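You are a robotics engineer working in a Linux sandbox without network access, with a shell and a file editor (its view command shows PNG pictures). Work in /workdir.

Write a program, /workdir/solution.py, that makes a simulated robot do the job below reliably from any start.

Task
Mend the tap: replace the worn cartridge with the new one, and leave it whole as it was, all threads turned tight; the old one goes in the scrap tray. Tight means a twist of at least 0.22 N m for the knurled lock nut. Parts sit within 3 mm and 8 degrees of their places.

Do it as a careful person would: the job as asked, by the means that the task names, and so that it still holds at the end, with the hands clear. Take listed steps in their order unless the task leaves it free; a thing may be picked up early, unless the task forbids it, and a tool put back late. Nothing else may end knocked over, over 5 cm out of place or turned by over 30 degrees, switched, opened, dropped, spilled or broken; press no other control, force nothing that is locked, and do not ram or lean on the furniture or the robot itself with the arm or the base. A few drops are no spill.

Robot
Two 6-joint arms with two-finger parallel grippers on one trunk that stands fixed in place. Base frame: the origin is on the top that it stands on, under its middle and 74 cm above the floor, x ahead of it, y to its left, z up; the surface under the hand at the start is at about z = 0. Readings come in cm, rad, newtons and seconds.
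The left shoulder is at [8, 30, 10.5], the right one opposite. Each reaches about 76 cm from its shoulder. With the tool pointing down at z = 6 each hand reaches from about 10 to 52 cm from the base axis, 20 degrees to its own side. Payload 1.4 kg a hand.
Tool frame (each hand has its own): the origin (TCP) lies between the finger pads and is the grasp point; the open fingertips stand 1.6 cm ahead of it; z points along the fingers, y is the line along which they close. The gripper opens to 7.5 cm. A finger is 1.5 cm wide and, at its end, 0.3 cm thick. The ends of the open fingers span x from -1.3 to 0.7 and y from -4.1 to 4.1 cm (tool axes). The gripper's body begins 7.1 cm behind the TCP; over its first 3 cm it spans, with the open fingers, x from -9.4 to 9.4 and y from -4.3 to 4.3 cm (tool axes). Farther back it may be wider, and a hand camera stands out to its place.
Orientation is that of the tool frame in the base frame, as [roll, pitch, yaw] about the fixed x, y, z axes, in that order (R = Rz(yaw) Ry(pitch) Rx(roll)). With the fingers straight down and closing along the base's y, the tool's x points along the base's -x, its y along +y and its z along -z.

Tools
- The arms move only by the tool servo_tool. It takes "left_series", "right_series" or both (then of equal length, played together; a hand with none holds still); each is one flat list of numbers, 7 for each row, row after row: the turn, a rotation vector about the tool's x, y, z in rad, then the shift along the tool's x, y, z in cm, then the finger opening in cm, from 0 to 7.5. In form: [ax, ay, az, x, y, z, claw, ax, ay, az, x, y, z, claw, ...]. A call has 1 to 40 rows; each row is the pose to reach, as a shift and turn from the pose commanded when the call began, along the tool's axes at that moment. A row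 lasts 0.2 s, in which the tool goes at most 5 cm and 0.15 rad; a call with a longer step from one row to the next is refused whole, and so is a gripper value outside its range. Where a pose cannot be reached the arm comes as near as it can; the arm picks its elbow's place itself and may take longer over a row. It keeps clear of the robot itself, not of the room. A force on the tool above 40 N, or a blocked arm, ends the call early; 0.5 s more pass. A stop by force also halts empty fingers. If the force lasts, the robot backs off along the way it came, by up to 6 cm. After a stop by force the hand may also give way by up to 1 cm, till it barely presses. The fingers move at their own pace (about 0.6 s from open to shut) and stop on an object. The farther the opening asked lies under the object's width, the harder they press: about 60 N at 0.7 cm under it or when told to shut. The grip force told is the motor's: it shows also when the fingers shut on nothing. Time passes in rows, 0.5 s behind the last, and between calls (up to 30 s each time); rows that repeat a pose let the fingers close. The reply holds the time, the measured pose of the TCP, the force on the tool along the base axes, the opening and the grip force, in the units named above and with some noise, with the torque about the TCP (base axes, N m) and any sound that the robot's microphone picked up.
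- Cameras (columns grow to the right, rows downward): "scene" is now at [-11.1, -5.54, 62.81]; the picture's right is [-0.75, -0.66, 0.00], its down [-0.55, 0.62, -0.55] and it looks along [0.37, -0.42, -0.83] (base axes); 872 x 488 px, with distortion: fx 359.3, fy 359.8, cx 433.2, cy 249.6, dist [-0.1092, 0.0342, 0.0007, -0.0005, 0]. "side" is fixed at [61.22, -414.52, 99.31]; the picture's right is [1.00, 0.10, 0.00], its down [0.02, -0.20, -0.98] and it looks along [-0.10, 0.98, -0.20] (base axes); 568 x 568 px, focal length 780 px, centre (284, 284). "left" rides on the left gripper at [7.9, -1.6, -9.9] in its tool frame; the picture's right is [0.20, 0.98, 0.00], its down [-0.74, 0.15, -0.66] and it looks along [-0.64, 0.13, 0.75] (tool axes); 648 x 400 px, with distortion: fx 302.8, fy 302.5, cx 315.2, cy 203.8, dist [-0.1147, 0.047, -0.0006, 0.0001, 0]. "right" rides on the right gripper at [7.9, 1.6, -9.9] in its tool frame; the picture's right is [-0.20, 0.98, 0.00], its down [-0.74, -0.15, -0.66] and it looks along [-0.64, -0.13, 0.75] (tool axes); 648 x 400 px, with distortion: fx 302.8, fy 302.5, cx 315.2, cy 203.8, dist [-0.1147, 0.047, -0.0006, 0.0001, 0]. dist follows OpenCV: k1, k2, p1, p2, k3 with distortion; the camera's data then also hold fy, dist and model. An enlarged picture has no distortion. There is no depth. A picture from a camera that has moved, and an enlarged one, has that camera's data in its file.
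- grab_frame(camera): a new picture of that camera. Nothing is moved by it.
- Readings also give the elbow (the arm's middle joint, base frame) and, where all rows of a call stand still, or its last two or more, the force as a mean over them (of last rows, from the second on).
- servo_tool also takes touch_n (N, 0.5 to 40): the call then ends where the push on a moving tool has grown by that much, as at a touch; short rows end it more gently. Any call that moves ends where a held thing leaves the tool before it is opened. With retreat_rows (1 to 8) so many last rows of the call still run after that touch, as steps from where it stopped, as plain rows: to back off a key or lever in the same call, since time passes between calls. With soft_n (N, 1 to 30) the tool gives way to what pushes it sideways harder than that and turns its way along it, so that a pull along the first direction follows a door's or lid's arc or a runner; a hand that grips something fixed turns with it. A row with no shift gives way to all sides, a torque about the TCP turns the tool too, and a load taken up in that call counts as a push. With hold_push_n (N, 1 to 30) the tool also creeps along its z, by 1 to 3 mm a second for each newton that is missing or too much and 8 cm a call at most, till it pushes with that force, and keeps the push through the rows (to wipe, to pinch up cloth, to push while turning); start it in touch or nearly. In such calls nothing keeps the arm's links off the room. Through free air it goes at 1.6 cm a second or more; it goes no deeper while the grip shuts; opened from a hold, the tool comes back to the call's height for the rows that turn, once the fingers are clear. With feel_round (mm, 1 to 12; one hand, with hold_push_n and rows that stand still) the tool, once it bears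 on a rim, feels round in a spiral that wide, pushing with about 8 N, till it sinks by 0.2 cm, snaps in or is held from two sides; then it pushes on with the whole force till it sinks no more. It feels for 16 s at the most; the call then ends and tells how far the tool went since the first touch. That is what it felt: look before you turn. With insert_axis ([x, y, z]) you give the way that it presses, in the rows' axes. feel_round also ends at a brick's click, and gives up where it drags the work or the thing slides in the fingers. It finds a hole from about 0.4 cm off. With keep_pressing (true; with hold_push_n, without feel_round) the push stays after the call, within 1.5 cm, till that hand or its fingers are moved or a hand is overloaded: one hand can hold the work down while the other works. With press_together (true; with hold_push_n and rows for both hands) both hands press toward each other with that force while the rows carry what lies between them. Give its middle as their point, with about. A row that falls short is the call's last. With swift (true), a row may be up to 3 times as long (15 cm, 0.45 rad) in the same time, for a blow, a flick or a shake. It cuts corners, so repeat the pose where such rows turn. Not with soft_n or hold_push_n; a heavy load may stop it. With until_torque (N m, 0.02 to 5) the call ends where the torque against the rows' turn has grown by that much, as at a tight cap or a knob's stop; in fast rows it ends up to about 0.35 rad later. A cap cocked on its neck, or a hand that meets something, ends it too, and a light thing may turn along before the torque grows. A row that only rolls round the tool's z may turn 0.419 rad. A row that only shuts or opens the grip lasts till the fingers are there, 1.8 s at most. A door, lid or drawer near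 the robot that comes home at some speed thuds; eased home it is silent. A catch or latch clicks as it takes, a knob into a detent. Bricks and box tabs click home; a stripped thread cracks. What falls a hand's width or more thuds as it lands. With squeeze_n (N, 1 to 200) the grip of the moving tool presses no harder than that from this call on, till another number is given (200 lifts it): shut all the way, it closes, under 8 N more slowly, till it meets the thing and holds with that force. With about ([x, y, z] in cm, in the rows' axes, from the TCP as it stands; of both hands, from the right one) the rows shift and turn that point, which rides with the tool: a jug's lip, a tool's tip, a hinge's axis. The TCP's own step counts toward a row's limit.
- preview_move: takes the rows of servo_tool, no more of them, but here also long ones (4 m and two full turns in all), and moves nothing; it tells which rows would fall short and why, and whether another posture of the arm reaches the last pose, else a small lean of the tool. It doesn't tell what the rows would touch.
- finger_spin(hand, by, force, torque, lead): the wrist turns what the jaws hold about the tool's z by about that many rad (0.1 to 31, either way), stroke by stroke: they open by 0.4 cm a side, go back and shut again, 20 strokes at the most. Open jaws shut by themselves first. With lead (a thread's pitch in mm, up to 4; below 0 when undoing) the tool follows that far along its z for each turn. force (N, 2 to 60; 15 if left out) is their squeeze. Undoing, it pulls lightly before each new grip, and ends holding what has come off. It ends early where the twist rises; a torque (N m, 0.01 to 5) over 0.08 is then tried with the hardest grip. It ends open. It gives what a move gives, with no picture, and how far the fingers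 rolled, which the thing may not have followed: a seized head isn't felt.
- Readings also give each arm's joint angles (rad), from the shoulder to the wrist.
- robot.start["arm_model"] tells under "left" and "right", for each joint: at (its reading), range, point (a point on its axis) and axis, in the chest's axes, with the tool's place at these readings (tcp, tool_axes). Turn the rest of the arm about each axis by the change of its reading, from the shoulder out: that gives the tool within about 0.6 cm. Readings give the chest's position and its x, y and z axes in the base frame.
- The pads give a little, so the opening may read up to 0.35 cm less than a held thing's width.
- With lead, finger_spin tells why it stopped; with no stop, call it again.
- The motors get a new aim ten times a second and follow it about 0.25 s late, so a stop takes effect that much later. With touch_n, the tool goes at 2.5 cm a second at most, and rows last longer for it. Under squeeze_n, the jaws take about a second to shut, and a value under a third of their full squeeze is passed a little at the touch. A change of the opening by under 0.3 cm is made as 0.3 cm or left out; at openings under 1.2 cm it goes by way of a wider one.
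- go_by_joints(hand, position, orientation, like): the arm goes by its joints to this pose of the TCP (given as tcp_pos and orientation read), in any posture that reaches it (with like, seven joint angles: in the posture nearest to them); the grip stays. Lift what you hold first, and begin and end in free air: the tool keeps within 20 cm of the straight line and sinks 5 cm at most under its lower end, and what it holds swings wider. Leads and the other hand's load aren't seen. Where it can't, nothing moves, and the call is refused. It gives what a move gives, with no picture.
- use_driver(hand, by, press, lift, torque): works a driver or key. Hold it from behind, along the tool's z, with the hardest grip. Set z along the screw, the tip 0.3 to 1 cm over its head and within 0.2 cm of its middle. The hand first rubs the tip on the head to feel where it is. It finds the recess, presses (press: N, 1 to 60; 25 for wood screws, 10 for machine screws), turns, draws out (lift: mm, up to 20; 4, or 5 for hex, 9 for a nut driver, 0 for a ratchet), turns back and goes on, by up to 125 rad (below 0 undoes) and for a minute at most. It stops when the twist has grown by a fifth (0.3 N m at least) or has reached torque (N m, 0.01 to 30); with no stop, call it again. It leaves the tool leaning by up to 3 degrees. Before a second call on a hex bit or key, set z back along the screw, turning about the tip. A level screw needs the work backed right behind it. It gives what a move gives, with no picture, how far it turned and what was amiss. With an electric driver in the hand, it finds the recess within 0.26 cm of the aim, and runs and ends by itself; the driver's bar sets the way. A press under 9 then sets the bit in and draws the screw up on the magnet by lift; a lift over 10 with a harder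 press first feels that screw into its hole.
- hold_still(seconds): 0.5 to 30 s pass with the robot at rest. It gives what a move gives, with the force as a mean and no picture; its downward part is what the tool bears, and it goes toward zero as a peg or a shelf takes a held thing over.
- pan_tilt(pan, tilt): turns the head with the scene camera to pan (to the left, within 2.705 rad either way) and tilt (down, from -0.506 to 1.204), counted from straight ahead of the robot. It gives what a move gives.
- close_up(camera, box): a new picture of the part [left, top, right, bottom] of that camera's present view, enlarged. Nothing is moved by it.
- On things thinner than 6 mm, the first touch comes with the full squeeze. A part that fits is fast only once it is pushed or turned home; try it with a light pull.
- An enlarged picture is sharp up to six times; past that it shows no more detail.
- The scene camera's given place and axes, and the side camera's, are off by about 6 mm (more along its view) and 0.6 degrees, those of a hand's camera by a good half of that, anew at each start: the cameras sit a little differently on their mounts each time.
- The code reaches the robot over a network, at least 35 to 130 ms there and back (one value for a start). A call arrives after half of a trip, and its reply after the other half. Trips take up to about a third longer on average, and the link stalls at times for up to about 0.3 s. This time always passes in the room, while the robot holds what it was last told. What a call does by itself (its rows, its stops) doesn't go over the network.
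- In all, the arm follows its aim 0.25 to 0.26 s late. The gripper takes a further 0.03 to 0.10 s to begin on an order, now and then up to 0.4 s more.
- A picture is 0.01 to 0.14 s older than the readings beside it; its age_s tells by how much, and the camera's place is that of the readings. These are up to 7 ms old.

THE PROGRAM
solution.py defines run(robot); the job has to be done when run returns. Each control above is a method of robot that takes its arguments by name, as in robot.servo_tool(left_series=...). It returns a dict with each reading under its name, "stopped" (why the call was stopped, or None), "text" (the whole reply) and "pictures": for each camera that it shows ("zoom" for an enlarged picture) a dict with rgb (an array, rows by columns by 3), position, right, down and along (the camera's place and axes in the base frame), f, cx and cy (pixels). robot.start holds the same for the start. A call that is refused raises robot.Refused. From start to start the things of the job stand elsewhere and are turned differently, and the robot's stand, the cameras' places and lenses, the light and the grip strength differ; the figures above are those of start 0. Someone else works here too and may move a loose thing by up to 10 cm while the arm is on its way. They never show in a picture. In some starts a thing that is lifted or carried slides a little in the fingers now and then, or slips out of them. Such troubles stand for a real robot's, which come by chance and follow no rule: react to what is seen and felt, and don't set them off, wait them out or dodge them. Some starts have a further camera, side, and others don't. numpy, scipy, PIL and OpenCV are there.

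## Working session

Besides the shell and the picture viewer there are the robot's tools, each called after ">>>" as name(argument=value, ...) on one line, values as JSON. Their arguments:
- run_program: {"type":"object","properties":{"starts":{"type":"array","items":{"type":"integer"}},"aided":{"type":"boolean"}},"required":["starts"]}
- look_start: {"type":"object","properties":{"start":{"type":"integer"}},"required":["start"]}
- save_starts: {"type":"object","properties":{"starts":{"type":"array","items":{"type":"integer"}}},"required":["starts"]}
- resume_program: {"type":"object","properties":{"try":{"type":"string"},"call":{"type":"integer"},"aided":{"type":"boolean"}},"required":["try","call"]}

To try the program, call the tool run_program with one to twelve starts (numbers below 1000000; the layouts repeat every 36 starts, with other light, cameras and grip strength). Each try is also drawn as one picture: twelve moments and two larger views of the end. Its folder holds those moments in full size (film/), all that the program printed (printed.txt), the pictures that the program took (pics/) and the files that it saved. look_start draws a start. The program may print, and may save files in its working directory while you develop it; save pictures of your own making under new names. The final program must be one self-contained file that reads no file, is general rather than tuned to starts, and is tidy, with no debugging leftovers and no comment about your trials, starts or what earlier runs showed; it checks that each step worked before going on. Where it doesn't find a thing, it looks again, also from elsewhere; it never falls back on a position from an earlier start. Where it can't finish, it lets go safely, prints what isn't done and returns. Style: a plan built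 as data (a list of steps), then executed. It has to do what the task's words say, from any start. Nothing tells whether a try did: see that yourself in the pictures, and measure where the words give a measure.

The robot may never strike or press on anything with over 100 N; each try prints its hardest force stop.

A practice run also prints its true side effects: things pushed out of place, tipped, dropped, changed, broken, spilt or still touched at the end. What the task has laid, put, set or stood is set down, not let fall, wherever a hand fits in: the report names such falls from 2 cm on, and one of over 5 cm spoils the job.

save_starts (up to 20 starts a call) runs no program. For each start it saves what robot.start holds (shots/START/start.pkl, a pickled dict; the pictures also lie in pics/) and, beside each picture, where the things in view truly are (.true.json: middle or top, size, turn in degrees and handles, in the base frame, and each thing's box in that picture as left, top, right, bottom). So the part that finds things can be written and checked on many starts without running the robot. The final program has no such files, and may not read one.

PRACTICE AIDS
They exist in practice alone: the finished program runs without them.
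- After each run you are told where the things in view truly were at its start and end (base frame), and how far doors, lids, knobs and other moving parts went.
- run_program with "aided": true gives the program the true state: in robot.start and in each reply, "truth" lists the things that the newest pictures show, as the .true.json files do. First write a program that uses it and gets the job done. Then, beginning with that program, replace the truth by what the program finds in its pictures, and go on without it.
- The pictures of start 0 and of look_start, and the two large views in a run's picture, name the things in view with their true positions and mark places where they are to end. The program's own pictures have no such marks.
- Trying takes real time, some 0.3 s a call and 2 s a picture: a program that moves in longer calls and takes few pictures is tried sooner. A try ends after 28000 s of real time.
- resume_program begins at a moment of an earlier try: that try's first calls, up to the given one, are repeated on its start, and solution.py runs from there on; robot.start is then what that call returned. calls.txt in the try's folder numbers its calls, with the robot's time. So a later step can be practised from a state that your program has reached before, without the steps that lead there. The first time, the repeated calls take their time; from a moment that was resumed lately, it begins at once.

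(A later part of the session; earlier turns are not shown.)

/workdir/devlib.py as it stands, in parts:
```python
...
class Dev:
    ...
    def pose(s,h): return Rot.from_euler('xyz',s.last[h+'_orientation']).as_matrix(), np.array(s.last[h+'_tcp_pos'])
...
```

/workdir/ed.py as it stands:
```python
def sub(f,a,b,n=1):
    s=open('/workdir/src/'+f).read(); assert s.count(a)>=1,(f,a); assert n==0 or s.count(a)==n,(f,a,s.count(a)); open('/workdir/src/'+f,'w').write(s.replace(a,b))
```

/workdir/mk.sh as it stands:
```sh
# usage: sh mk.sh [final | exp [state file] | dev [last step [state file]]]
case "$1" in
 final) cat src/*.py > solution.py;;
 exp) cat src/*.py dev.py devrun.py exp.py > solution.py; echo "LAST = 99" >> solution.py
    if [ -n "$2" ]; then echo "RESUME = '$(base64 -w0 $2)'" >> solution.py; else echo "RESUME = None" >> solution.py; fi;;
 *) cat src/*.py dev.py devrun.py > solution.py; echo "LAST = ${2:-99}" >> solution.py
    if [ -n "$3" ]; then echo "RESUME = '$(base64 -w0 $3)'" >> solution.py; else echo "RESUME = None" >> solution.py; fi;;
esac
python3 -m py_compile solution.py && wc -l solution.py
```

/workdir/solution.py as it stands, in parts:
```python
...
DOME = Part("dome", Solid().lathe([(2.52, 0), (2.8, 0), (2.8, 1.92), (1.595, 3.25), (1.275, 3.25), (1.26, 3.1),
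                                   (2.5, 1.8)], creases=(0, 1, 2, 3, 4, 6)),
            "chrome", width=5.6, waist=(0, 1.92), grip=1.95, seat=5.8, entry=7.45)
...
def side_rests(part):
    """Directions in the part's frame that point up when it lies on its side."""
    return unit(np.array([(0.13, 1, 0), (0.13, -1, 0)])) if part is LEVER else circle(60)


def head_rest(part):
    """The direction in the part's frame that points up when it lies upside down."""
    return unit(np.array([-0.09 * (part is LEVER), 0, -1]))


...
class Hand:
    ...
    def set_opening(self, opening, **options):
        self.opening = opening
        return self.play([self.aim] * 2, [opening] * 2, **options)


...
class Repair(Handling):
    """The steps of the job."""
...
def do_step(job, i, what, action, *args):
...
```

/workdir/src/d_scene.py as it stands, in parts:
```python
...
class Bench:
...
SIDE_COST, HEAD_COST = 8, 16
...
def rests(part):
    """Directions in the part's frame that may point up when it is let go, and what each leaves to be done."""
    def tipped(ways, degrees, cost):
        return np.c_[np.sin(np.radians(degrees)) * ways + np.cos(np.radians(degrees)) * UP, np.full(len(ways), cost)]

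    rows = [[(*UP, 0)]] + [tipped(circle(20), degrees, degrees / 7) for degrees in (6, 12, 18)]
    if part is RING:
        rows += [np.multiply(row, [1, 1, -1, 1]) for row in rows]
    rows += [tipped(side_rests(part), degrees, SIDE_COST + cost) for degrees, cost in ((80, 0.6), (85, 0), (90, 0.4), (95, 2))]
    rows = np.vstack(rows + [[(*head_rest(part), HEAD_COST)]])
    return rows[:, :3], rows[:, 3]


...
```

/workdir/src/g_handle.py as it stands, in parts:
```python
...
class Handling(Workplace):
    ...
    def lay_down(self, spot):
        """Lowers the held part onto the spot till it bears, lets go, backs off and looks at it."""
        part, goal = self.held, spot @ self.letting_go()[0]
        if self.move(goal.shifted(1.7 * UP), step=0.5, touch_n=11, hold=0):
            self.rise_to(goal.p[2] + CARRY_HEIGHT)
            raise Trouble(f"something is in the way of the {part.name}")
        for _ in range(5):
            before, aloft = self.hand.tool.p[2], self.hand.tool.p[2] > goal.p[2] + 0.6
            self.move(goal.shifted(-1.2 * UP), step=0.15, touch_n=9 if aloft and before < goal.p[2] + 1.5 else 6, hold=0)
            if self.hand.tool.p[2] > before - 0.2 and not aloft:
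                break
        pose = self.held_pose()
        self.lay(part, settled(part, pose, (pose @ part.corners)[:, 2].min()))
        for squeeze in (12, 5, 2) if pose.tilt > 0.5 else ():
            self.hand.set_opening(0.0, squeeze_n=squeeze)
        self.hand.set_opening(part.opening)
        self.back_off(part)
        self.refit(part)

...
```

```bash
cd /workdir; cat src/h_job.py; cat exp.py exp2.py devrun.py
```

```text
# ---------------------------------------------------------------- the repair

STROKE, STROKES = 2.6, 18   # rad that the nut is turned by between two grips, and how often at most
TIGHT = 0.6                 # N m as read; the wrist's own friction makes up about 0.15 of it


class Repair(Handling):
    """The steps of the job."""

    def survey(self):
        """Finds the tap, calibrates the nearer hand on it, and maps the bench."""
        self.tap = None
        for first in self.views_all_round():
            tap = find_tap(first)
            if tap and first.camera in ("scene", self.nearer_hand(tap.p).side):
                break
        else:
            raise Trouble("the tap isn't to be seen")
        self.tap, self.fitter, self.lost[NEW], shots = tap, self.nearer_hand(tap.p), tap.p, []
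        if first.camera == "scene":
            shots.append(first)
            self.take_stock(shots)
        self.use(self.fitter)
        for shot in self.overviews():
            shots.append(shot)
            self.take_stock(shots)

    def take_stock(self, shots):
        """Looks for tray and cartridge in the pictures, the last of which is its camera's present view."""
        self.tray, shot = find_tray(shots), shots[-1]
        for place in blue_things(shot)[:4]:
            if NEW in self.lost:
                zoom = close_up(self.robot, shot, surroundings(NEW, upright(0, place), 3))
                fit = fit_part(zoom, NEW, upright(0, place), np.eye(3), STANDING, [], reach=1.6)
                if fit.support > 0.45 and right_colour(zoom, NEW, fit.pose, []):
                    self.lay(NEW, upright(fit.pose.yaw, zoom.at_height(zoom.project(fit.pose.p), 0)[0]))
        self.note(shot)

    def locate_tray(self):
        """Looks all round for the scrap tray, unless its place is known."""
        self.tray = self.tray or next(filter(None, (find_tray([shot]) for shot in self.views_all_round())), None)
        if self.tray is None:
            raise Trouble("the scrap tray isn't to be seen")

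    # Getting parts from wherever they are

    def take(self, part, hand=None):
        """Gets the part into the fingers, those of this hand if it can be."""
        for _ in range(5):
            self.search(part)
            if part in self.fitted:
                self.take_off(part)
            elif part in self.loose:
                self.pick_up(part, hand or self.hand)
            if self.held is part:
                return
        raise Trouble(f"the {part.name} can't be picked up")

    def put_aside(self, part, taker=None):
        """Stands the part on a free spot within the taker's reach; one that lies is turned up in stages."""
        taker = taker or self.fitter
        for _ in range(8):
            self.search(part)
            if self.stands_free(part, taker):
                return
            self.take(part)
            self.set_aside(taker)
        raise Trouble(f"the {part.name} doesn't stand up")

    def fetch(self, part, hand):
        """Gets the part into this hand, held straight."""
        for _ in range(4):
            self.take(part, hand)
            if self.hand is hand and self.held_straight():
                return
            self.put_aside(part, hand)
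        raise Trouble(f"the {part.name} doesn't sit straight in the fingers")

    def discard(self, part):
        """Stands the part in the scrap tray."""
        for _ in range(4):
            self.locate_tray()
            try:
                self.fetch(part, self.hand_for(self.tray.p, self.hand))
            except Trouble:
                if self.in_tray(part):
                    return
                raise
            spot, aim = self.spot_in_tray(), self.tray
            self.tray = find_tray([self.carry_over(spot)])
            if self.tray and np.linalg.norm(self.tray.p - aim.p) < 1.8:
                self.lay_down(spot.shifted(self.tray.p - aim.p))
                self.search(part)
                if self.in_tray(part):
                    return
        raise Trouble(f"the {part.name} doesn't get into the scrap tray")

    # Taking parts off the tap

    def take_off(self, part):
        """Grips the part on the tap and lifts it clear; the nut is unscrewed first."""
        self.over_tap(part.opening)
        grasp = self.grasp_at(part, self.on_axis(self.fitted[part]), self.view_yaw())
        if not (self.sink(grasp, (self.hand.tool.p[2] - grasp.p[2] - 1, 1.0, 0.4, 0.0)) and (part is NUT or self.shut_on(part))):
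            self.rise_to(STEM_TOP + 2.5)
            return self.lose(part)
        if part is NUT:
            grasp = self.unscrew()
        lift = part.clear + 1.0 - self.fitted[part]
        self.hold(part)
        if self.move(grasp.shifted(0.9 * UP), step=0.15, hold=0) or self.move(grasp.shifted(lift * UP), step=0.5, touch_n=20):
            self.leave_on_tap()
            raise Trouble(f"the {part.name} doesn't come off")

    def swivel(self):
        """The tool's yaw against the bearing of the tap."""
        return wrap(self.hand.tool.yaw - self.hand.polar(self.tap.p)[0])

    def grasp_nut(self, swivel, rise=0.0):
        """The tool's pose round the nut; the fingertips keep clear of the body's shoulder under it."""
        height = max(self.fitted[NUT] + rise, NUT.seat + 0.15)
        return self.grasp_at(NUT, self.on_axis(height), self.hand.polar(self.tap.p)[0] + swivel)

    def roll(self, swivel, rise=0.0, **options):
        """Turns the tool about the nut's axis to this swivel, rising by rise cm on the way."""
        start = self.swivel()
        poses = [self.grasp_nut(start + t * (swivel - start), t * rise)
                 for t in np.linspace(0, 1, int(abs(swivel - start) / 0.25) + 2)]
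        return self.check(self.hand.follow(poses, **{"turn": 0.14, "hold": 0, **options}))

    def regrip_nut(self, swivel, squeeze):
        self.hand.set_opening(NUT.opening)
        self.roll(swivel, turn=0.25, swift=True)
        if not self.shut_on(NUT, squeeze):
            self.lose(NUT)
            raise Trouble("the fingers missed the lock nut")

    def unscrew(self):
        """Turns the nut, stroke by stroke, till a light pull lifts it. Returns the grasp."""
        free = NUT.seat + THREAD_LENGTH
        for _ in range(STROKES):
            self.regrip_nut(-STROKE / 2, SQUEEZE)
            rise = np.clip(free + 0.03 - self.fitted[NUT], 0, STROKE * THREAD_LEAD)
            self.roll(STROKE / 2, rise)
            self.fitted[NUT] += rise
            if self.fitted[NUT] > free - 0.05:
                before = self.hand.tool.p[2]
                self.move(self.grasp_nut(STROKE / 2, 0.7), step=0.15, touch_n=12)
                if self.hand.tool.p[2] > before + 0.35:
                    self.fitted[NUT] += self.hand.tool.p[2] - before
                    return self.grasp_nut(STROKE / 2)
        self.hand.set_opening(NUT.opening)
        raise Trouble("the lock nut doesn't come loose")

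    # Fitting parts

    def line_up(self):
        """Measures tap and part afresh. Returns the tool's pose at the entry, or None if the grip won't do."""
        shot = self.sight()
        if shot and self.measure_held(shot) and self.held_straight():
            return self.tool_for(self.on_axis(self.held.entry), self.view_yaw())

    def lower_on(self, part, rest):
        """Brings the part over the tap and lowers it till it bears, with its foot at about the height rest.

        After each miss it is aimed a little differently, along a spiral."""
        above = part.clear - part.entry
        for miss in range(10):
            self.fetch(part, self.fitter)
            goal = self.tool_for(self.on_axis(part.entry), self.view_yaw())
            self.travel(goal.shifted((above + 2.0) * UP))
            self.sink(goal, (above + 1.3,))
            goal = self.line_up()
            if goal and above:
                goal = self.sink(goal, (above + 0.7, above + 0.2, 1.2)) and self.line_up()
            if goal and self.enter(goal.shifted(rot(2.4 * miss * UP) @ (0.05 * np.sqrt(miss), 0, 0)), rest):
                return
            self.rise_to(part.clear + part.grip + 1.5)
            if goal is None:
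                self.put_aside(part)
        self.put_aside(part)
        raise Trouble(f"the {part.name} doesn't go on")

    def enter(self, goal, rest):
        """Sinks to the entry, anew if the part comes out off its aim, and on. Returns whether it got down to rest."""
        for again in range(4):
            if again:
                self.move(goal.shifted(1.3 * UP), step=0.5, hold=0)
                self.move(goal.shifted(0.8 * UP), step=0.4, hold=0)
            if not self.sink(goal, (0.8, 0.5, 0.25)[bool(again):]):
                return False
            if np.linalg.norm((self.held_pose().p - goal @ self.in_hand.p)[:2]) < 0.08:
                break
        self.move(goal.shifted((rest - self.held.entry - 0.4) * UP), step=0.15, touch_n=9, hold=0)
        return self.held_pose().p[2] < rest + 0.25

    def leave_on_tap(self):
        part, height = self.held, self.held_pose().p[2]
        self.forget(part)
        self.fitted[part] = max(height, part.seat)
        self.hand.set_opening(part.opening)

    def confirm(self, part):
        """Rises and checks that the part sits in its place."""
        self.rise_to(max(self.fitted[part] + part.height, STEM_TOP) + 2.5)
        seen = self.on_tap(part)
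        if seen is None or np.linalg.norm(seen.p) > 0.22 or seen.tilt > 0.08 or (part is LEVER and abs(seen.yaw) > 0.1):
            raise Trouble(f"the {part.name} doesn't sit right")
        self.fitted[part] = part.seat

    def put_on(self, part):
        self.lower_on(part, part.seat)
        self.leave_on_tap()
        self.confirm(part)

    def snap_on(self, part):
        """Sets the part on the tap and presses it home, harder if it isn't heard to snap."""
        self.fitter.heard = ""
        self.lower_on(part, part.seat + 0.25)
        for push in (20, 26, 32):
            self.hand.rebase()
            self.move(self.hand.tool.shifted(-1.0 * UP), step=0.1, touch_n=push)
            if "snap" in self.hand.heard:
                break
        self.leave_on_tap()
        self.confirm(part)

    def screw_on(self, part):
        """Sets the nut on its thread, runs it down with a light grip and tightens it."""
        self.lower_on(part, part.seat + THREAD_LENGTH)
        self.leave_on_tap()
        self.fitted[part] = part.seat + THREAD_LENGTH
        for _ in range(STROKES):
            self.regrip_nut(STROKE / 2, 15)
            stopped = self.roll(-STROKE / 2, -STROKE * THREAD_LEAD - 0.15, until_torque=0.25)
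            self.fitted[part] = max(self.fitted[part] - (STROKE / 2 - self.swivel()) * THREAD_LEAD, part.seat)
            if stopped and self.tighten():
                return self.confirm(part)
        self.hand.set_opening(part.opening)
        raise Trouble("the lock nut doesn't get tight")

    def tighten(self):
        """Twists the nut by small steps till the wrist, standing still, reads the torque for tight."""
        self.regrip_nut(0.0, 60)
        start, readings = self.hand.aim, [0.0]
        for step in range(1, 19):
            self.hand.play([start @ upright(0.03 * step)] * 4, [0.0] * 4)
            readings.append(self.hand.twist)
            if min(readings[-2:]) > TIGHT - 0.1 and readings[-1] > TIGHT:
                break
        self.hand.play([self.hand.aim @ upright(-0.06)] * 2, [0.0] * 2)
        self.hand.set_opening(NUT.opening)
        return readings[-1] > TIGHT

    def give_up(self):
        """Lays down what is held, on a free spot or else where the hand is, and takes the hand away."""
            if self.held:
                self.set_aside(self.hand)
            if self.held:
                self.move(self.hand.tool.shifted(-self.hand.tool.p[2] * UP), step=0.3, touch_n=8)
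                self.lose(self.held)
                self.hand.set_opening(7.5)
            self.withdraw()


# ---------------------------------------------------------------- the plan

ATTEMPTS = 6

PLAN = [
    ("find the tap", Repair.survey),
    ("find the scrap tray", Repair.locate_tray),
    ("pull off the lever", Repair.take, LEVER),
    ("put the lever aside", Repair.put_aside, LEVER),
    ("pull off the dome", Repair.take, DOME),
    ("put the dome aside", Repair.put_aside, DOME),
    ("lift off the red ring", Repair.take, RING),
    ("put the red ring aside", Repair.put_aside, RING),
    ("unscrew the lock nut", Repair.take, NUT),
    ("put the lock nut aside", Repair.put_aside, NUT),
    ("draw out the worn cartridge", Repair.take, WORN),
    ("put the worn cartridge in the scrap tray", Repair.discard, WORN),
    ("put in the new cartridge", Repair.put_on, NEW),
    ("screw the lock nut tight", Repair.screw_on, NUT),
    ("put on the red ring", Repair.put_on, RING),
    ("press on the dome", Repair.snap_on, DOME),
    ("press on the lever", Repair.snap_on, LEVER),
    ("take the hand away", Repair.withdraw),
]


def carry_out(repair, what, action, *arguments):
    """Tries a step till it works. Returns whether it did."""
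    for _ in range(ATTEMPTS):
        try:
            action(repair, *arguments)
            return True
        except Exception as trouble:
            print(f"{what}: {trouble}")
    return False


def run(robot):
    repair = Repair(robot)
    for done, step in enumerate(PLAN):
        if not carry_out(repair, *step):
            repair.give_up()
            print("Not done: " + "; ".join(what for what, *_ in PLAN[done:]) + ".")
            return
    print("The tap is mended.")
# forced drops while carrying
CHANCE = 0.4
_follow = Hand.follow
RNG = [None]; DROPS = collections.Counter(); STEP = [0]
def follow(self, poses, opening=None, **options):
    J = JOB[0]
    if J.held and options.get("turn") == 0.14 and "hold" not in options and len(poses) > 6 and DROPS[STEP[0]] < 1 and RNG[0].random() < CHANCE:
        DROPS[STEP[0]] += 1; k = RNG[0].integers(1, len(poses) + 1)
        _follow(self, poses[:k], opening, **options)
        log("   DROP", J.held.name, "from", where(J.held_pose()), J.held_pose().p)
        self.set_opening(J.held.width + 0.7); self.play([self.aim] * 3, [self.opening] * 3)
        return self.set_opening(0.0)
    return _follow(self, poses, opening, **options)
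Hand.follow = follow
def experiment(job):
    RNG[0] = np.random.default_rng(int(SPY[0].start["pictures"]["scene"]["rgb"].sum()) + SEED)
    for i, step in enumerate(PLAN):
        STEP[0] = i
        if not do_step(job, i, *step): return job.give_up()
SEED = 0
# repeated drops of one part at a free spot
def experiment(job):
    rng = np.random.default_rng(int(SPY[0].start["pictures"]["scene"]["rgb"].sum()))
    for i, step in enumerate(PLAN[:UPTO]): do_step(job, i, *step)
    part = PLAN[UPTO - 1][2]
    for k in range(DROPS):
        job.take(part); spot = job.spot_aside(job.fitter); job.carry_over(spot); job.rise_to(job.hand.tool.p[2] + rng.uniform(0, 4))
        job.move(job.hand.tool @ Pose(rot([0, rng.uniform(-0.5, 0.5), 0])))
        log("   DROP", part.name, job.held_pose().p); job.lose(part); job.hand.set_opening(part.width + 0.7); job.hand.set_opening(7.5)
        if not do_step(job, 20 + k, "again", Repair.put_aside, part): return
import traceback, io, base64
def overlay(shot, part, pose, screens, name, text=""):
    im = np.clip(255 * (shot.image[:, :, ::-1] / 255) ** .8, 0, 255).astype(np.uint8)
    for u in shot.project(pose @ seen_outline(shot, part.solid, pose, screens)[0]): cv2.circle(im, (int(u[0] * 16), int(u[1] * 16)), 18, (0, 255, 0), -1, cv2.LINE_AA, 4)
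    cv2.putText(im, text, (5, 25), 0, 0.8, (0, 255, 255), 2); cv2.imwrite(name, im)
def where(pose):
    w = REF[0].inv() @ pose
    return f"{w.p} yaw {np.degrees(w.yaw):.1f} tilt {np.degrees(w.tilt):.1f}"
_fit_part = fit_part
def fit_part(shot, part, guess, axes, spreads, screens, reach=0.6):
    t = time.process_time(); fit = _fit_part(shot, part, guess, axes, spreads, screens, reach); n = SPY[0].n
    H = JOB[0].hand or JOB[0].hands[1]
    d = guess.twist_to(fit.pose); loc = H.tool.inv() @ fit.pose
    log(f"   fit#{n} {part.name} sup {fit.support:.2f} tap", where(fit.pose), "| tool", loc.p, np.degrees(loc.R[:2, 2]).round(1), f"moved {np.linalg.norm(d[3:]):.2f} cpu {time.process_time() - t:.1f}")
    if fit.support >= BEST.get(n, 0): BEST[n] = fit.support; overlay(shot, part, fit.pose, screens, f"fit_{n:03d}.jpg", f"{n} {fit.support:.2f}")
    pickle.dump((n, {k: v for k, v in vars(shot).items() if k not in ("image", "pose")}, (shot.pose.R, shot.pose.p), part.name, (guess.R, guess.p), axes, spreads, (H.tool.R, H.tool.p), H.width, (REF[0].R, REF[0].p), len(screens), reach), open(f"fit_{n:03d}.pkl", "wb"))
    return fit
BEST = {}
_sight = Hand.sight_tap
def sight_tap(self, shot, tap, reach=1.0):
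    REF[0] = tap; before = self.tool; s = _sight(self, shot, tap, reach); d = before.twist_to(self.tool)
    log(f"   see#{SPY[0].n}", s is not None, np.degrees(d[:3]), d[3:], *(("dq", np.degrees(self.offsets), self.foot, self.mount.p) if len(self.views) < 4 else ()))
    return s
Hand.sight_tap = sight_tap
def spy_on(cls, name, after):
    inner = getattr(cls, name)
    def outer(self, *a, **k):
        t = time.process_time(); r = inner(self, *a, **k); after(self, r, time.process_time() - t, *a); return r
    setattr(cls, name, outer)
def true_of(part):
    t = tru(SPY[0], part.name.replace("red ring", "ring").replace("lock nut", "nut"))
    return f"TRUE {t['centre']} yaw {t['yaw']} tilt {t.get('tilt')}" if t else "TRUE ?"
def _sightings(self, r, dt, part, view, around, reach):
    log(f"   sightings#{SPY[0].n} {part.name} around {around} reach {reach} cpu {dt:.1f}", true_of(part))
    for k, s in enumerate(r):
        log("      ", " | ".join(f"{f.support:.2f}*{self.plausibility(part, f.pose):.2f} {(f.pose @ part.middle).round(1)} tilt {np.degrees(f.pose.tilt):.0f}" for f in s.fits))
        overlay(s.shot, part, s.fits[0].pose, s.screens, f"seek_{SPY[0].n:03d}_{k}.jpg", f"{SPY[0].n} {s.fits[0].support:.2f}")
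spy_on(Handling, "sightings", _sightings)
spy_on(Handling, "bear_out", lambda self, r, dt, part, s: log("   bear_out", r, *((self.loose[part] @ part.middle, where(self.loose[part])) if r else ()), true_of(part)))
def lean_of(pose): return np.degrees(rotvec(pointing_down(pose.yaw).R.T @ pose.R))[:2].round(0)
def _grasp(self, r, dt, part):
    g = self.loose[part].inv() @ r
    log(f"   grasp {part.name} at {r.p} swivel {wrap(r.yaw - self.hand.polar(r.p)[0]):.2f} lean {lean_of(r)} grip angle {np.degrees(np.arccos(np.clip(-g.R[2, 2], -1, 1))):.0f} cpu {dt:.1f}")
spy_on(Workplace, "best_grasp", _grasp)
def draw_map(self, name, extra=()):
    b = self.bench; im = np.zeros(b.bare.shape + (3,), np.uint8); im[b.shaded] = (90, 60, 0); im[b.bare] = (200, 170, 140); im[b.strange] = (0, 0, 220); im[b.strange & b.bare] = (0, 200, 255)
    for block in self.blocks() + self.robot_blocks(): im[gaps(GROUND, block)[0] < 0.2] = (0, 120, 0)
    for p in extra: im[cell_of(p)] = (255, 0, 255)
    cv2.imwrite(name, cv2.resize(im[::-1, ::-1], None, fx=2, fy=2, interpolation=cv2.INTER_NEAREST))
def _spot(self, r, dt, *a):
    t = r @ self.letting_go()[0]
    log(f"   spot {self.held.name} at {r.p} r {self.hand.polar(r.p)[1]:.0f} swivel {wrap(r.yaw - self.hand.polar(r.p)[0]):.2f} lean {lean_of(t)} part tilt {np.degrees((t @ self.in_hand).tilt):.0f} room {self.room_at([r], self.letting_go())[0]:.1f} cpu {dt:.1f}")
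    draw_map(self, f"map_{SPY[0].n:03d}.png", [t @ hand_points(self.held.opening), t @ self.in_hand @ self.held.filling])
spy_on(Workplace, "best_spot", _spot)
spy_on(Handling, "lay_down", lambda self, r, dt, spot: log("   laid", {p.name: (true_of(p)) for p in LAID[-1:]}))
LAID = []
spy_on(Workplace, "lay", lambda self, r, dt, part, pose: LAID.append(part))
SPY = [None]; JOB = [None]
NAMED = {k: v for k, v in globals().items() if (isinstance(v, type) and v.__module__ == __name__) or isinstance(v, Part)}
NAMED.update(Fit=Fit, Block=Block, Sighting=Sighting)
class Saver(pickle.Pickler):
    def persistent_id(s, o): return "robot" if isinstance(o, Spy) else next((k for k, v in NAMED.items() if v is o), None)
class Loader(pickle.Unpickler):
    def persistent_load(s, k): return SPY[0] if k == "robot" else NAMED[k]
def do_step(job, i, what, action, *args):
    robot = SPY[0]
    for attempt in range(ATTEMPTS):
        log("==", i, what, attempt, f"call {robot.n} real {time.time() - T0:.0f}")
        Saver(open(f"state_{i:02d}_{robot.n}.pkl", "wb")).dump((i, robot.n, job))
        try: action(job, *args); break
        except Trouble as e: log("!! TROUBLE", e); print("trouble:", what, e)
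        except Exception: log("!! ERROR", traceback.format_exc()); print(traceback.format_exc()[-500:])
    else: print("GAVE UP", what); log("!! GAVE UP"); return False
    if args: log("   TRUTH", args[0].name, true_of(args[0]))
    return True
T0 = time.time()
def run(robot):
    robot = SPY[0] = Spy(robot); first = 0
    if RESUME:
        first, robot.n, job = Loader(io.BytesIO(base64.b64decode(RESUME))).load(); REF[0] = job.tap
        for h in job.hands:
            if "right_tcp_pos" in robot.start: h.take_readings(robot.start)
        if "time" in robot.start: robot.t = robot.start["time"]
    else: job = Repair(robot); job.has_head &= not globals().get('HEADLESS')
    JOB[0] = job; HANDS.update({h.side: h for h in job.hands})
    try:
        if 'experiment' in globals(): return experiment(job)
        for i, step in list(enumerate(PLAN))[first:]:
            if not do_step(job, i, *step): return job.give_up()
            if i >= LAST: return
    except Exception:
        log(traceback.format_exc()); print(traceback.format_exc()[-700:])

_agreed = agreed
def agreed(part, a, b):
    fits = list(_agreed(part, a, b)); J = JOB[0]
    log("      agreed", " | ".join(f"{f.support:.2f}*{J.plausibility(part, f.pose):.2f} {(f.pose @ part.middle).round(1)} t{np.degrees(f.pose.tilt):.0f}" for f in sorted(fits, key=lambda f: -J.merit(part, f))[:4]))
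    return fits
_likely = likely_poses
def likely_poses(shot, part, places, screens):
    J = JOB[0]; n = SPY[0].n
    Saver(open(f"look_{n:03d}.pkl", "wb")).dump((n, {k: v for k, v in vars(shot).items() if k != "image"}, part, places, J, SPY[0].truth))
    return _likely(shot, part, places, screens)
def _tap(shot, inner=find_tap):
    g, score = find_slab([shot], "wood", BOARD[:2], 0.5); r = inner(shot)
    log(f"   find_tap#{SPY[0].n} {shot.camera} score {score:.2f}", g and g.p, "->", r and (r.p, np.degrees(r.yaw).round(1)), [t["centre"] for t in SPY[0].truth if "dome" in t["name"] and "centre" in t]); return r
find_tap = _tap
def _stock(self, r, dt, shots):
    log(f"   stock#{SPY[0].n} tray", self.tray and (self.tray.p, np.degrees(self.tray.yaw).round()), "NEW", NEW in self.loose and self.loose[NEW].p, f"cpu {dt:.1f}"); draw_map(self, f"map_{SPY[0].n:03d}.png")
spy_on(Repair, "take_stock", _stock)
```

```bash
cd /workdir; ls runs/036_start18/state* runs/036_start3/state*; cat dev.py | head -60; cat lg.sh dl.sh; grep -n -A14 "spot dome at \[20.5 44.5" runs/036_start18/log.txt | cut -c1-220
```

```text
runs/036_start18/state_00_0.pkl
runs/036_start18/state_01_12.pkl
runs/036_start18/state_02_12.pkl
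runs/036_start18/state_03_21.pkl
runs/036_start18/state_04_32.pkl
runs/036_start18/state_20_48.pkl
runs/036_start18/state_21_75.pkl
runs/036_start18/state_22_102.pkl
runs/036_start18/state_22_428.pkl
runs/036_start18/state_23_491.pkl
runs/036_start18/state_24_534.pkl
runs/036_start18/state_25_561.pkl
runs/036_start3/state_00_0.pkl
runs/036_start3/state_01_12.pkl
runs/036_start3/state_02_12.pkl
runs/036_start3/state_03_21.pkl
runs/036_start3/state_04_33.pkl
runs/036_start3/state_20_49.pkl
runs/036_start3/state_21_76.pkl
runs/036_start3/state_22_104.pkl
runs/036_start3/state_23_197.pkl
runs/036_start3/state_24_228.pkl
runs/036_start3/state_25_255.pkl


# ================================================================ DEV ONLY
import pickle, time
np.set_printoptions(precision=2, suppress=True, linewidth=220)
LOGF = open("log.txt", "w")
def log(*a): print(*a, file=LOGF, flush=True)
class Spy:
    def __init__(s, robot): s.r = robot; s.start = robot.start; s.Refused = robot.Refused; s.n = 0; s.last = robot.start; s.truth = robot.start.get("truth", []); s.t = 0; s.places = {}
    def __getattr__(s, name):
        def call(**kw):
            r = getattr(s.r, name)(**kw); s.n += 1
            if "truth" in r:
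                s.truth = r["truth"]
                for t in s.truth:
                    if "centre" in t:
                        old = s.places.get(t["name"]); s.places[t["name"]] = t["centre"]; held = JOB[0] and JOB[0].held
                        if old is not None and np.linalg.norm(np.subtract(old, t["centre"])) > 0.5 and not (held and held.name.split()[-1] in t["name"]):
                            log(f"   MOVED#{s.n}", t["name"], old, "->", t["centre"], t["yaw"], t.get("tilt"))
            if "right_tcp_pos" in r: s.last = r; s.t = r["time"]
            if name == "servo_tool":
                h = "left" if "left_series" in kw else "right"; H = HANDS.get(h)
                ex = {k: v for k, v in r.items() if not k.startswith(("left_", "right_", "chest", "head ", "time", "text", "pictures", "stopped", "truth")) and "joints allow" not in k and "stops so far" not in k}
                if H: keep = H.heard; H.take_readings(r); H.heard = keep
                T = REF[0].inv() @ H.tool
                log(f"{s.n} t{r['time']:.0f} n{len(kw[h+'_series'])//7}", T.p, f"yaw{T.yaw:.2f}", "tilt", np.degrees(T.R[:2, 2]).round(1), "F", np.round(r[h + "_wrist_force"], 1), "Tz", r[h + "_ft_torque"][2], "w", r[h + "_gripper_width"], r[h + "_finger_force"],
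                    {k: v for k, v in kw.items() if "series" not in k} or "", (r["stopped"] or "").replace("stopped in ", "").replace("(right hand)", "").replace("the force on the tool changed by as much as was asked", "TOUCH")[:170], str(ex)[:200] if ex else "")
            return r
        return call
HANDS = {}; REF = [Pose()]
def tru(robot, name):
    return next((t for t in robot.truth if name in t["name"] and "centre" in t), None)
# lg.sh RUN_start FROMCALL TOCALL : compact log
awk -v a=$2 -v b=$3 '{ if ($1 ~ /^[0-9]+$/) n=$1; if (n>=a && n<=b) print }' runs/$1/log.txt | sed -e 's/; the commanded.*//' -e "s/{'touch_n': \([0-9]*\)}/t\1/" -e 's/ cpu [0-9.]*//' -e 's/  */ /g' | cut -c1-${4:-170}
# dl.sh RUN_start [maxlines] : what happened after each drop
awk '/^==/{if($2!=st)d=0; st=$2} /DROP/{d=1} {if(d)print}' runs/$1/log.txt | grep -E 'DROP|MOVED|!!|bear_out|grasp|spot|TOUCH|sup 0.[0-5]|TRUTH' | grep -vE '!! TROUBLE.*slipped|touch_n.: (6|20)' | sed -e 's/ cpu [0-9.]*//' -e 's/  */ /g' -e 's/| tool.*//' -e 's/; the commanded.*//' -e 's/tilt \[[^]]*\] //' -e 's/ Tz.*touch_n.: / t/' -e 's/\(worn cartridge\|new cartridge\|red ring\|lock nut\) \(at\|sup\)/\2/' | awk '/grasp/{g=$0; next} /fit#/{split($1,a,"#"); if(a[2]==l)next; l=a[2]} {if(g) print g; g=""; print}' | cut -c1-125 | head -${2:-40}
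431:   spot dome at [20.5 44.5  0. ] r 21 swivel -1.20 lean [ 2. 36.] part tilt 90 room 3.0 cpu 2.0
432-416 t530 n18 [ 8.45 33.04 11.92] yaw-0.59 tilt [-21.1  18. ] F [ 0.9 -0.9  0.3] Tz -0.01 w 5.47 41.5   
433-   fit#418 dome sup 0.71 tap [ 8.89 32.79 11.19] yaw 103.9 tilt 97.2 | tool [-0.8  -0.01  0.4 ] [46.4  0.2] moved 0.02 cpu 0.0
434-419 t534 n15 [ 8.24 32.94  5.27] yaw-0.52 tilt [-28.1  17. ] F [-0.7 -0.5  1.3] Tz -0.04 w 5.47 41.3 {'touch_n': 11}  
435-420 t537 n21 [ 8.26 32.97  4.03] yaw-0.52 tilt [-28.4  17.1] F [-4.2 -1.3  2.2] Tz -0.03 w 5.47 41.0 {'touch_n': 6} row 12 (left hand): TOUCH; the commanded pose now lies on the row's line, as far along as the tool g
436-421 t538 n13 [ 8.12 32.97  4.05] yaw-0.52 tilt [-28.5  17.5] F [ 3.7  1.1 -0.9] Tz -0.01 w 5.47 41.3 {'touch_n': 6} row 4 (left hand): TOUCH; the commanded pose now lies on the row's line, as far along as the tool go
437-422 t539 n2 [ 8.25 33.07  4.08] yaw-0.52 tilt [-28.3  17.4] F [-3.  -0.8 -0.9] Tz -0.06 w 5.55 12.8 {'squeeze_n': 12}  
438-423 t540 n2 [ 8.26 33.07  4.09] yaw-0.52 tilt [-28.2  17.4] F [ 3.1  0.3 -1.8] Tz 0.01 w 5.59 6.1 {'squeeze_n': 5}  
439-424 t541 n2 [ 8.31 33.05  4.09] yaw-0.52 tilt [-28.2  17.6] F [-1.3  0.1  1. ] Tz 0.02 w 5.59 5.3 {'squeeze_n': 2}  
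440-   MOVED#425 chrome dome cover [20.9, 43.6, 2.8] -> [20.6, 43.1, 2.8] -120.0 90
441-425 t542 n2 [ 8.29 33.08  4.06] yaw-0.51 tilt [-28.3  17.5] F [-3.8 -1.3  0.5] Tz -0.01 w 7.49 0.1   
442-426 t545 n9 [10.3  32.29  8.64] yaw-0.52 tilt [-27.7  18.2] F [ 0.1  0.5 -2.5] Tz -0.07 w 7.49 0.0   
443-   fit#428 dome sup 0.74 tap [ 8.44 32.36  3.12] yaw 156.2 tilt 89.5 | tool [-1.82 -1.1   5.42] [47.1 -0.9] moved 0.40 cpu 0.0
444-   laid {'dome': 'TRUE [20.6, 43.1, 2.7] yaw -118.0 tilt 90'}
445-!! TROUBLE the dome doesn't stand up
```

```bash
cd /workdir; cp -r src src_v6; python3 - <<'E'
from ed import sub
sub('d_scene.py', """    rows += [tipped(side_rests(part), degrees, SIDE_COST + cost) for degrees, cost in ((80, 0.6), (85, 0), (90, 0.4), (95, 2))]
    rows = np.vstack(rows + [[(*head_rest(part), HEAD_COST)]])
""", """    rows = np.vstack(rows + [tipped(side_rests(part), 90, SIDE_COST), [(*head_rest(part), HEAD_COST)]])
""")
sub('g_handle.py', """        for squeeze in (12, 5, 2) if pose.tilt > 0.5 else ():
            self.hand.set_opening(0.0, squeeze_n=squeeze)
""", "")
E
sh mk.sh dev 22 runs/036_start18/state_22_102.pkl; cat >> solution.py <<'E'
def experiment(job):
    do_step(job, 22, "again", Repair.put_aside, DOME)
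E
```

```text
2307 solution.py
```

>>> resume_program(try="036_start18", call=102, aided=true)

```text
start 18: the program ran to its end; ended at 212 s after 56 calls; force stops 0; side effects: none; picture: runs/037_start18/film.png
truly, at the start (base frame, cm): new cartridge middle [29.1, 13.3, 3.8], turned 166.0 degrees; chrome dome cover middle [13.5, 10.0, 7.5], turned -90.0 degrees; tap lever middle [9.9, 10.0, 11.3], turned -90.0 degrees; scrap tray top [15.4, -11.9, 0.4], turned -109.0 degrees; cartridge carton middle [48.0, -21.0, 4.8], turned -99.0 degrees; shower hose carton middle [42.0, -42.0, 3.0], turned -99.0 degrees; leaflet middle [52.2, 8.9, 13.3], turned -89.0 degrees; scrap tray middle [15.4, -11.9, 1.4], turned -109.0 degrees; shower head carton middle [40.0, 62.0, 4.0], turned -99.0 degrees
truly, at the end (base frame, cm): new cartridge middle [29.1, 13.3, 3.8], turned 166.0 degrees; red heat limit ring middle [13.5, 10.0, 7.9], turned -90.0 degrees; knurled lock nut middle [13.5, 10.0, 6.7], turned -90.0 degrees; chrome dome cover middle [30.7, 24.9, 1.7], turned -76.0 degrees; tap lever middle [24.0, 7.8, 1.9], turned -151.0 degrees; worn cartridge middle [13.5, 10.0, 7.4], turned -90.0 degrees; scrap tray top [15.4, -11.9, 0.4], turned -109.0 degrees; cartridge carton middle [48.0, -21.0, 4.8], turned -99.0 degrees; shower hose carton middle [42.0, -42.0, 3.0], turned -99.0 degrees; leaflet middle [52.2, 8.9, 13.3], turned -89.0 degrees; scrap tray middle [15.4, -11.9, 1.4], turned -109.0 degrees; shower head carton middle [40.0, 62.0, 4.0], turned -99.0 degrees
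```

```bash
cd /workdir; grep -E "spot dome|MOVED|laid|!!" runs/037_start18/log.txt | cut -c1-160; sed -i 's/^RESUME = .*//' solution.py; sh mk.sh dev 22 runs/036_start3/state_22_104.pkl; cat >> solution.py <<'E'
def experiment(job):
    do_step(job, 22, "again", Repair.put_aside, DOME)
E
```

```text
   spot dome at [26.5 37.   0. ] r 23 swivel 0.60 lean [ -2. -53.] part tilt 90 room 0.9 cpu 1.0
   laid {'dome': 'TRUE [27.5, 35.9, 2.8] yaw -40.0 tilt 90'}
   spot dome at [29.5 26.5  0. ] r 26 swivel -0.60 lean [  1. -48.] part tilt 6 room 3.4 cpu 0.9
   laid {'dome': 'TRUE [30.7, 24.9, 1.7] yaw -76.0 tilt 0'}
2307 solution.py
```

>>> resume_program(try="036_start3", call=104, aided=true)

```text
start 3: the program ran to its end; ended at 233 s after 68 calls; force stops 0; side effects: none; picture: runs/038_start3/film.png
truly, at the start (base frame, cm): new cartridge middle [29.8, -26.2, 3.8], turned 6.0 degrees; chrome dome cover middle [23.5, -10.0, 7.5], turned -90.0 degrees; tap lever middle [19.9, -10.0, 11.3], turned -90.0 degrees; scrap tray top [34.6, -40.2, 0.4], turned -69.0 degrees; scrap tray middle [34.6, -40.2, 1.4], turned -69.0 degrees; shower head carton middle [50.0, 42.0, 4.0], turned -99.0 degrees; cartridge carton middle [58.0, -41.0, 4.8], turned -99.0 degrees; leaflet middle [57.8, -3.0, 13.3], turned -83.0 degrees; shower hose carton middle [52.0, -62.0, 3.0], turned -99.0 degrees
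truly, at the end (base frame, cm): new cartridge middle [29.8, -26.2, 3.8], turned 6.0 degrees; red heat limit ring middle [23.5, -10.0, 7.9], turned -90.0 degrees; knurled lock nut middle [23.5, -10.0, 6.7], turned -90.0 degrees; chrome dome cover middle [17.2, 5.8, 1.7], turned -121.0 degrees; tap lever middle [36.0, -16.1, 1.9], turned 4.0 degrees; worn cartridge middle [23.5, -10.0, 7.4], turned -90.0 degrees; scrap tray top [34.6, -40.2, 0.4], turned -69.0 degrees; scrap tray middle [34.6, -40.2, 1.4], turned -69.0 degrees; shower hose carton middle [52.0, -62.0, 3.0], turned -99.0 degrees; cartridge carton middle [58.0, -41.0, 4.8], turned -99.0 degrees; leaflet middle [57.8, -3.0, 13.3], turned -83.0 degrees
```

```bash
cd /workdir; grep -E "spot dome|MOVED|laid|!!" runs/038_start3/log.txt | cut -c1-160; cat src/*.py dev.py devrun.py exp2.py > solution.py; echo "LAST=99; RESUME=None; UPTO=3; DROPS=5" >> solution.py
```

```text
   spot dome at [22.   8.5  0. ] r 26 swivel 0.90 lean [  1. -53.] part tilt 90 room 2.5 cpu 0.8
   laid {'dome': 'TRUE [22.6, 8.6, 2.8] yaw -94.0 tilt 90'}
   spot dome at [17.5  5.5  0. ] r 27 swivel 0.90 lean [ -0. -47.] part tilt 6 room 1.9 cpu 0.8
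   MOVED#169 chrome dome cover [17.7, 5.6, 2.9] -> [17.2, 5.8, 1.7] -121.0 0
   laid {'dome': 'TRUE [17.2, 5.8, 1.7] yaw -121.0 tilt 0'}
```

>>> run_program(starts=[4,7,54,11], aided=true)

```text
start 4: the program ran to its end; ended at 405 s after 306 calls; force stops 0; side effects: none; picture: runs/039_start4/film.png
truly, at the start (base frame, cm): new cartridge middle [32.8, -21.2, 3.8], turned -37.0 degrees; chrome dome cover middle [23.5, -20.0, 7.5], turned -90.0 degrees; tap lever middle [19.9, -20.0, 11.3], turned -90.0 degrees; scrap tray top [16.9, -49.6, 0.4], turned -113.0 degrees; leaflet middle [52.1, -20.7, 13.3], turned -106.0 degrees; shower head carton middle [50.0, 32.0, 4.0], turned -99.0 degrees; cartridge carton middle [58.0, -51.0, 4.8], turned -99.0 degrees; scrap tray middle [16.9, -49.6, 1.4], turned -113.0 degrees
truly, at the end (base frame, cm): new cartridge middle [32.8, -21.2, 3.8], turned -37.0 degrees; chrome dome cover middle [23.5, -20.0, 7.5], turned -90.0 degrees; tap lever middle [15.1, -7.0, 1.9], turned -23.0 degrees; worn cartridge middle [23.5, -20.0, 7.4], turned -90.0 degrees; scrap tray top [16.9, -49.6, 0.4], turned -113.0 degrees; shower head carton middle [50.0, 32.0, 4.0], turned -99.0 degrees; leaflet middle [52.1, -20.7, 13.3], turned -106.0 degrees

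start 7: the program ran to its end; ended at 504 s after 388 calls; force stops 0; side effects: none; picture: runs/039_start7/film.png
truly, at the start (base frame, cm): new cartridge middle [33.3, -19.9, 3.8], turned -124.0 degrees; chrome dome cover middle [23.5, -20.0, 7.5], turned -90.0 degrees; tap lever middle [19.9, -20.0, 11.3], turned -90.0 degrees; scrap tray top [19.4, -43.9, 0.4], turned 83.0 degrees; shower head carton middle [50.0, 32.0, 4.0], turned -99.0 degrees; leaflet middle [59.8, -11.7, 13.3], turned -93.0 degrees; scrap tray middle [19.4, -43.9, 1.4], turned 83.0 degrees; cartridge carton middle [58.0, -51.0, 4.8], turned -99.0 degrees
truly, at the end (base frame, cm): new cartridge middle [29.9, -15.4, 3.8], turned 128.0 degrees; chrome dome cover middle [23.5, -20.0, 7.5], turned -90.0 degrees; tap lever middle [28.5, -31.9, 1.9], turned -52.0 degrees; worn cartridge middle [23.5, -20.0, 7.4], turned -90.0 degrees; scrap tray top [19.2, -44.2, 0.4], turned 82.0 degrees; shower head carton middle [50.0, 32.0, 4.0], turned -99.0 degrees; scrap tray middle [19.2, -44.2, 1.4], turned 82.0 degrees; leaflet middle [59.8, -11.7, 13.3], turned -93.0 degrees; cartridge carton middle [58.0, -51.0, 4.8], turned -99.0 degrees

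start 54: the program ran to its end; ended at 377 s after 297 calls; force stops 0; side effects: none; picture: runs/039_start54/film.png
truly, at the start (base frame, cm): new cartridge middle [29.1, 13.3, 3.8], turned 166.0 degrees; chrome dome cover middle [13.5, 10.0, 7.5], turned -90.0 degrees; tap lever middle [9.9, 10.0, 11.3], turned -90.0 degrees; scrap tray top [15.4, -11.9, 0.4], turned -109.0 degrees; cartridge carton middle [48.0, -21.0, 4.8], turned -99.0 degrees; shower hose carton middle [42.0, -42.0, 3.0], turned -99.0 degrees; leaflet middle [52.2, 8.9, 13.3], turned -89.0 degrees; scrap tray middle [15.4, -11.9, 1.4], turned -109.0 degrees; shower head carton middle [40.0, 62.0, 4.0], turned -99.0 degrees
truly, at the end (base frame, cm): new cartridge middle [29.3, 13.6, 3.8], turned 164.0 degrees; red heat limit ring middle [13.5, 10.0, 7.9], turned -90.0 degrees; chrome dome cover middle [13.5, 10.0, 7.5], turned -90.0 degrees; tap lever middle [25.0, 10.7, 1.9], turned -160.0 degrees; worn cartridge middle [13.5, 10.0, 7.4], turned -90.0 degrees; scrap tray top [15.4, -11.9, 0.4], turned -109.0 degrees; cartridge carton middle [48.0, -21.0, 4.8], turned -99.0 degrees; shower hose carton middle [42.0, -42.0, 3.0], turned -99.0 degrees; leaflet middle [53.4, 8.8, 13.3], turned -88.0 degrees; scrap tray middle [15.4, -11.9, 1.4], turned -109.0 degrees
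trouble: again the hand met something on its way

start 11: the program ran to its end; ended at 719 s after 570 calls; force stops 0; side effects: none; picture: runs/039_start11/film.png
truly, at the start (base frame, cm): new cartridge middle [38.7, -23.6, 3.8], turned -84.0 degrees; chrome dome cover middle [23.5, -10.0, 7.5], turned -90.0 degrees; tap lever middle [19.9, -10.0, 11.3], turned -90.0 degrees; scrap tray top [30.7, -40.2, 0.4], turned -105.0 degrees; shower head carton middle [50.0, 42.0, 4.0], turned -99.0 degrees; scrap tray middle [30.7, -40.2, 1.4], turned -105.0 degrees; cartridge carton middle [58.0, -41.0, 4.8], turned -99.0 degrees; leaflet middle [55.0, -12.1, 13.3], turned -92.0 degrees; shower hose carton middle [52.0, -62.0, 3.0], turned -99.0 degrees
truly, at the end (base frame, cm): new cartridge middle [38.7, -23.6, 3.8], turned -84.0 degrees; chrome dome cover middle [23.5, -10.0, 7.5], turned -90.0 degrees; tap lever middle [22.3, -31.6, 1.9], turned -26.0 degrees; worn cartridge middle [23.5, -10.0, 7.4], turned -90.0 degrees; scrap tray top [30.7, -40.2, 0.4], turned -105.0 degrees; scrap tray middle [30.7, -40.2, 1.4], turned -105.0 degrees; shower head carton middle [50.0, 42.0, 4.0], turned -99.0 degrees; leaflet middle [55.0, -12.1, 13.3], turned -92.0 degrees; cartridge carton middle [58.0, -41.0, 4.8], turned -99.0 degrees; shower hose carton middle [52.0, -62.0, 3.0], turned -99.0 degrees
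```

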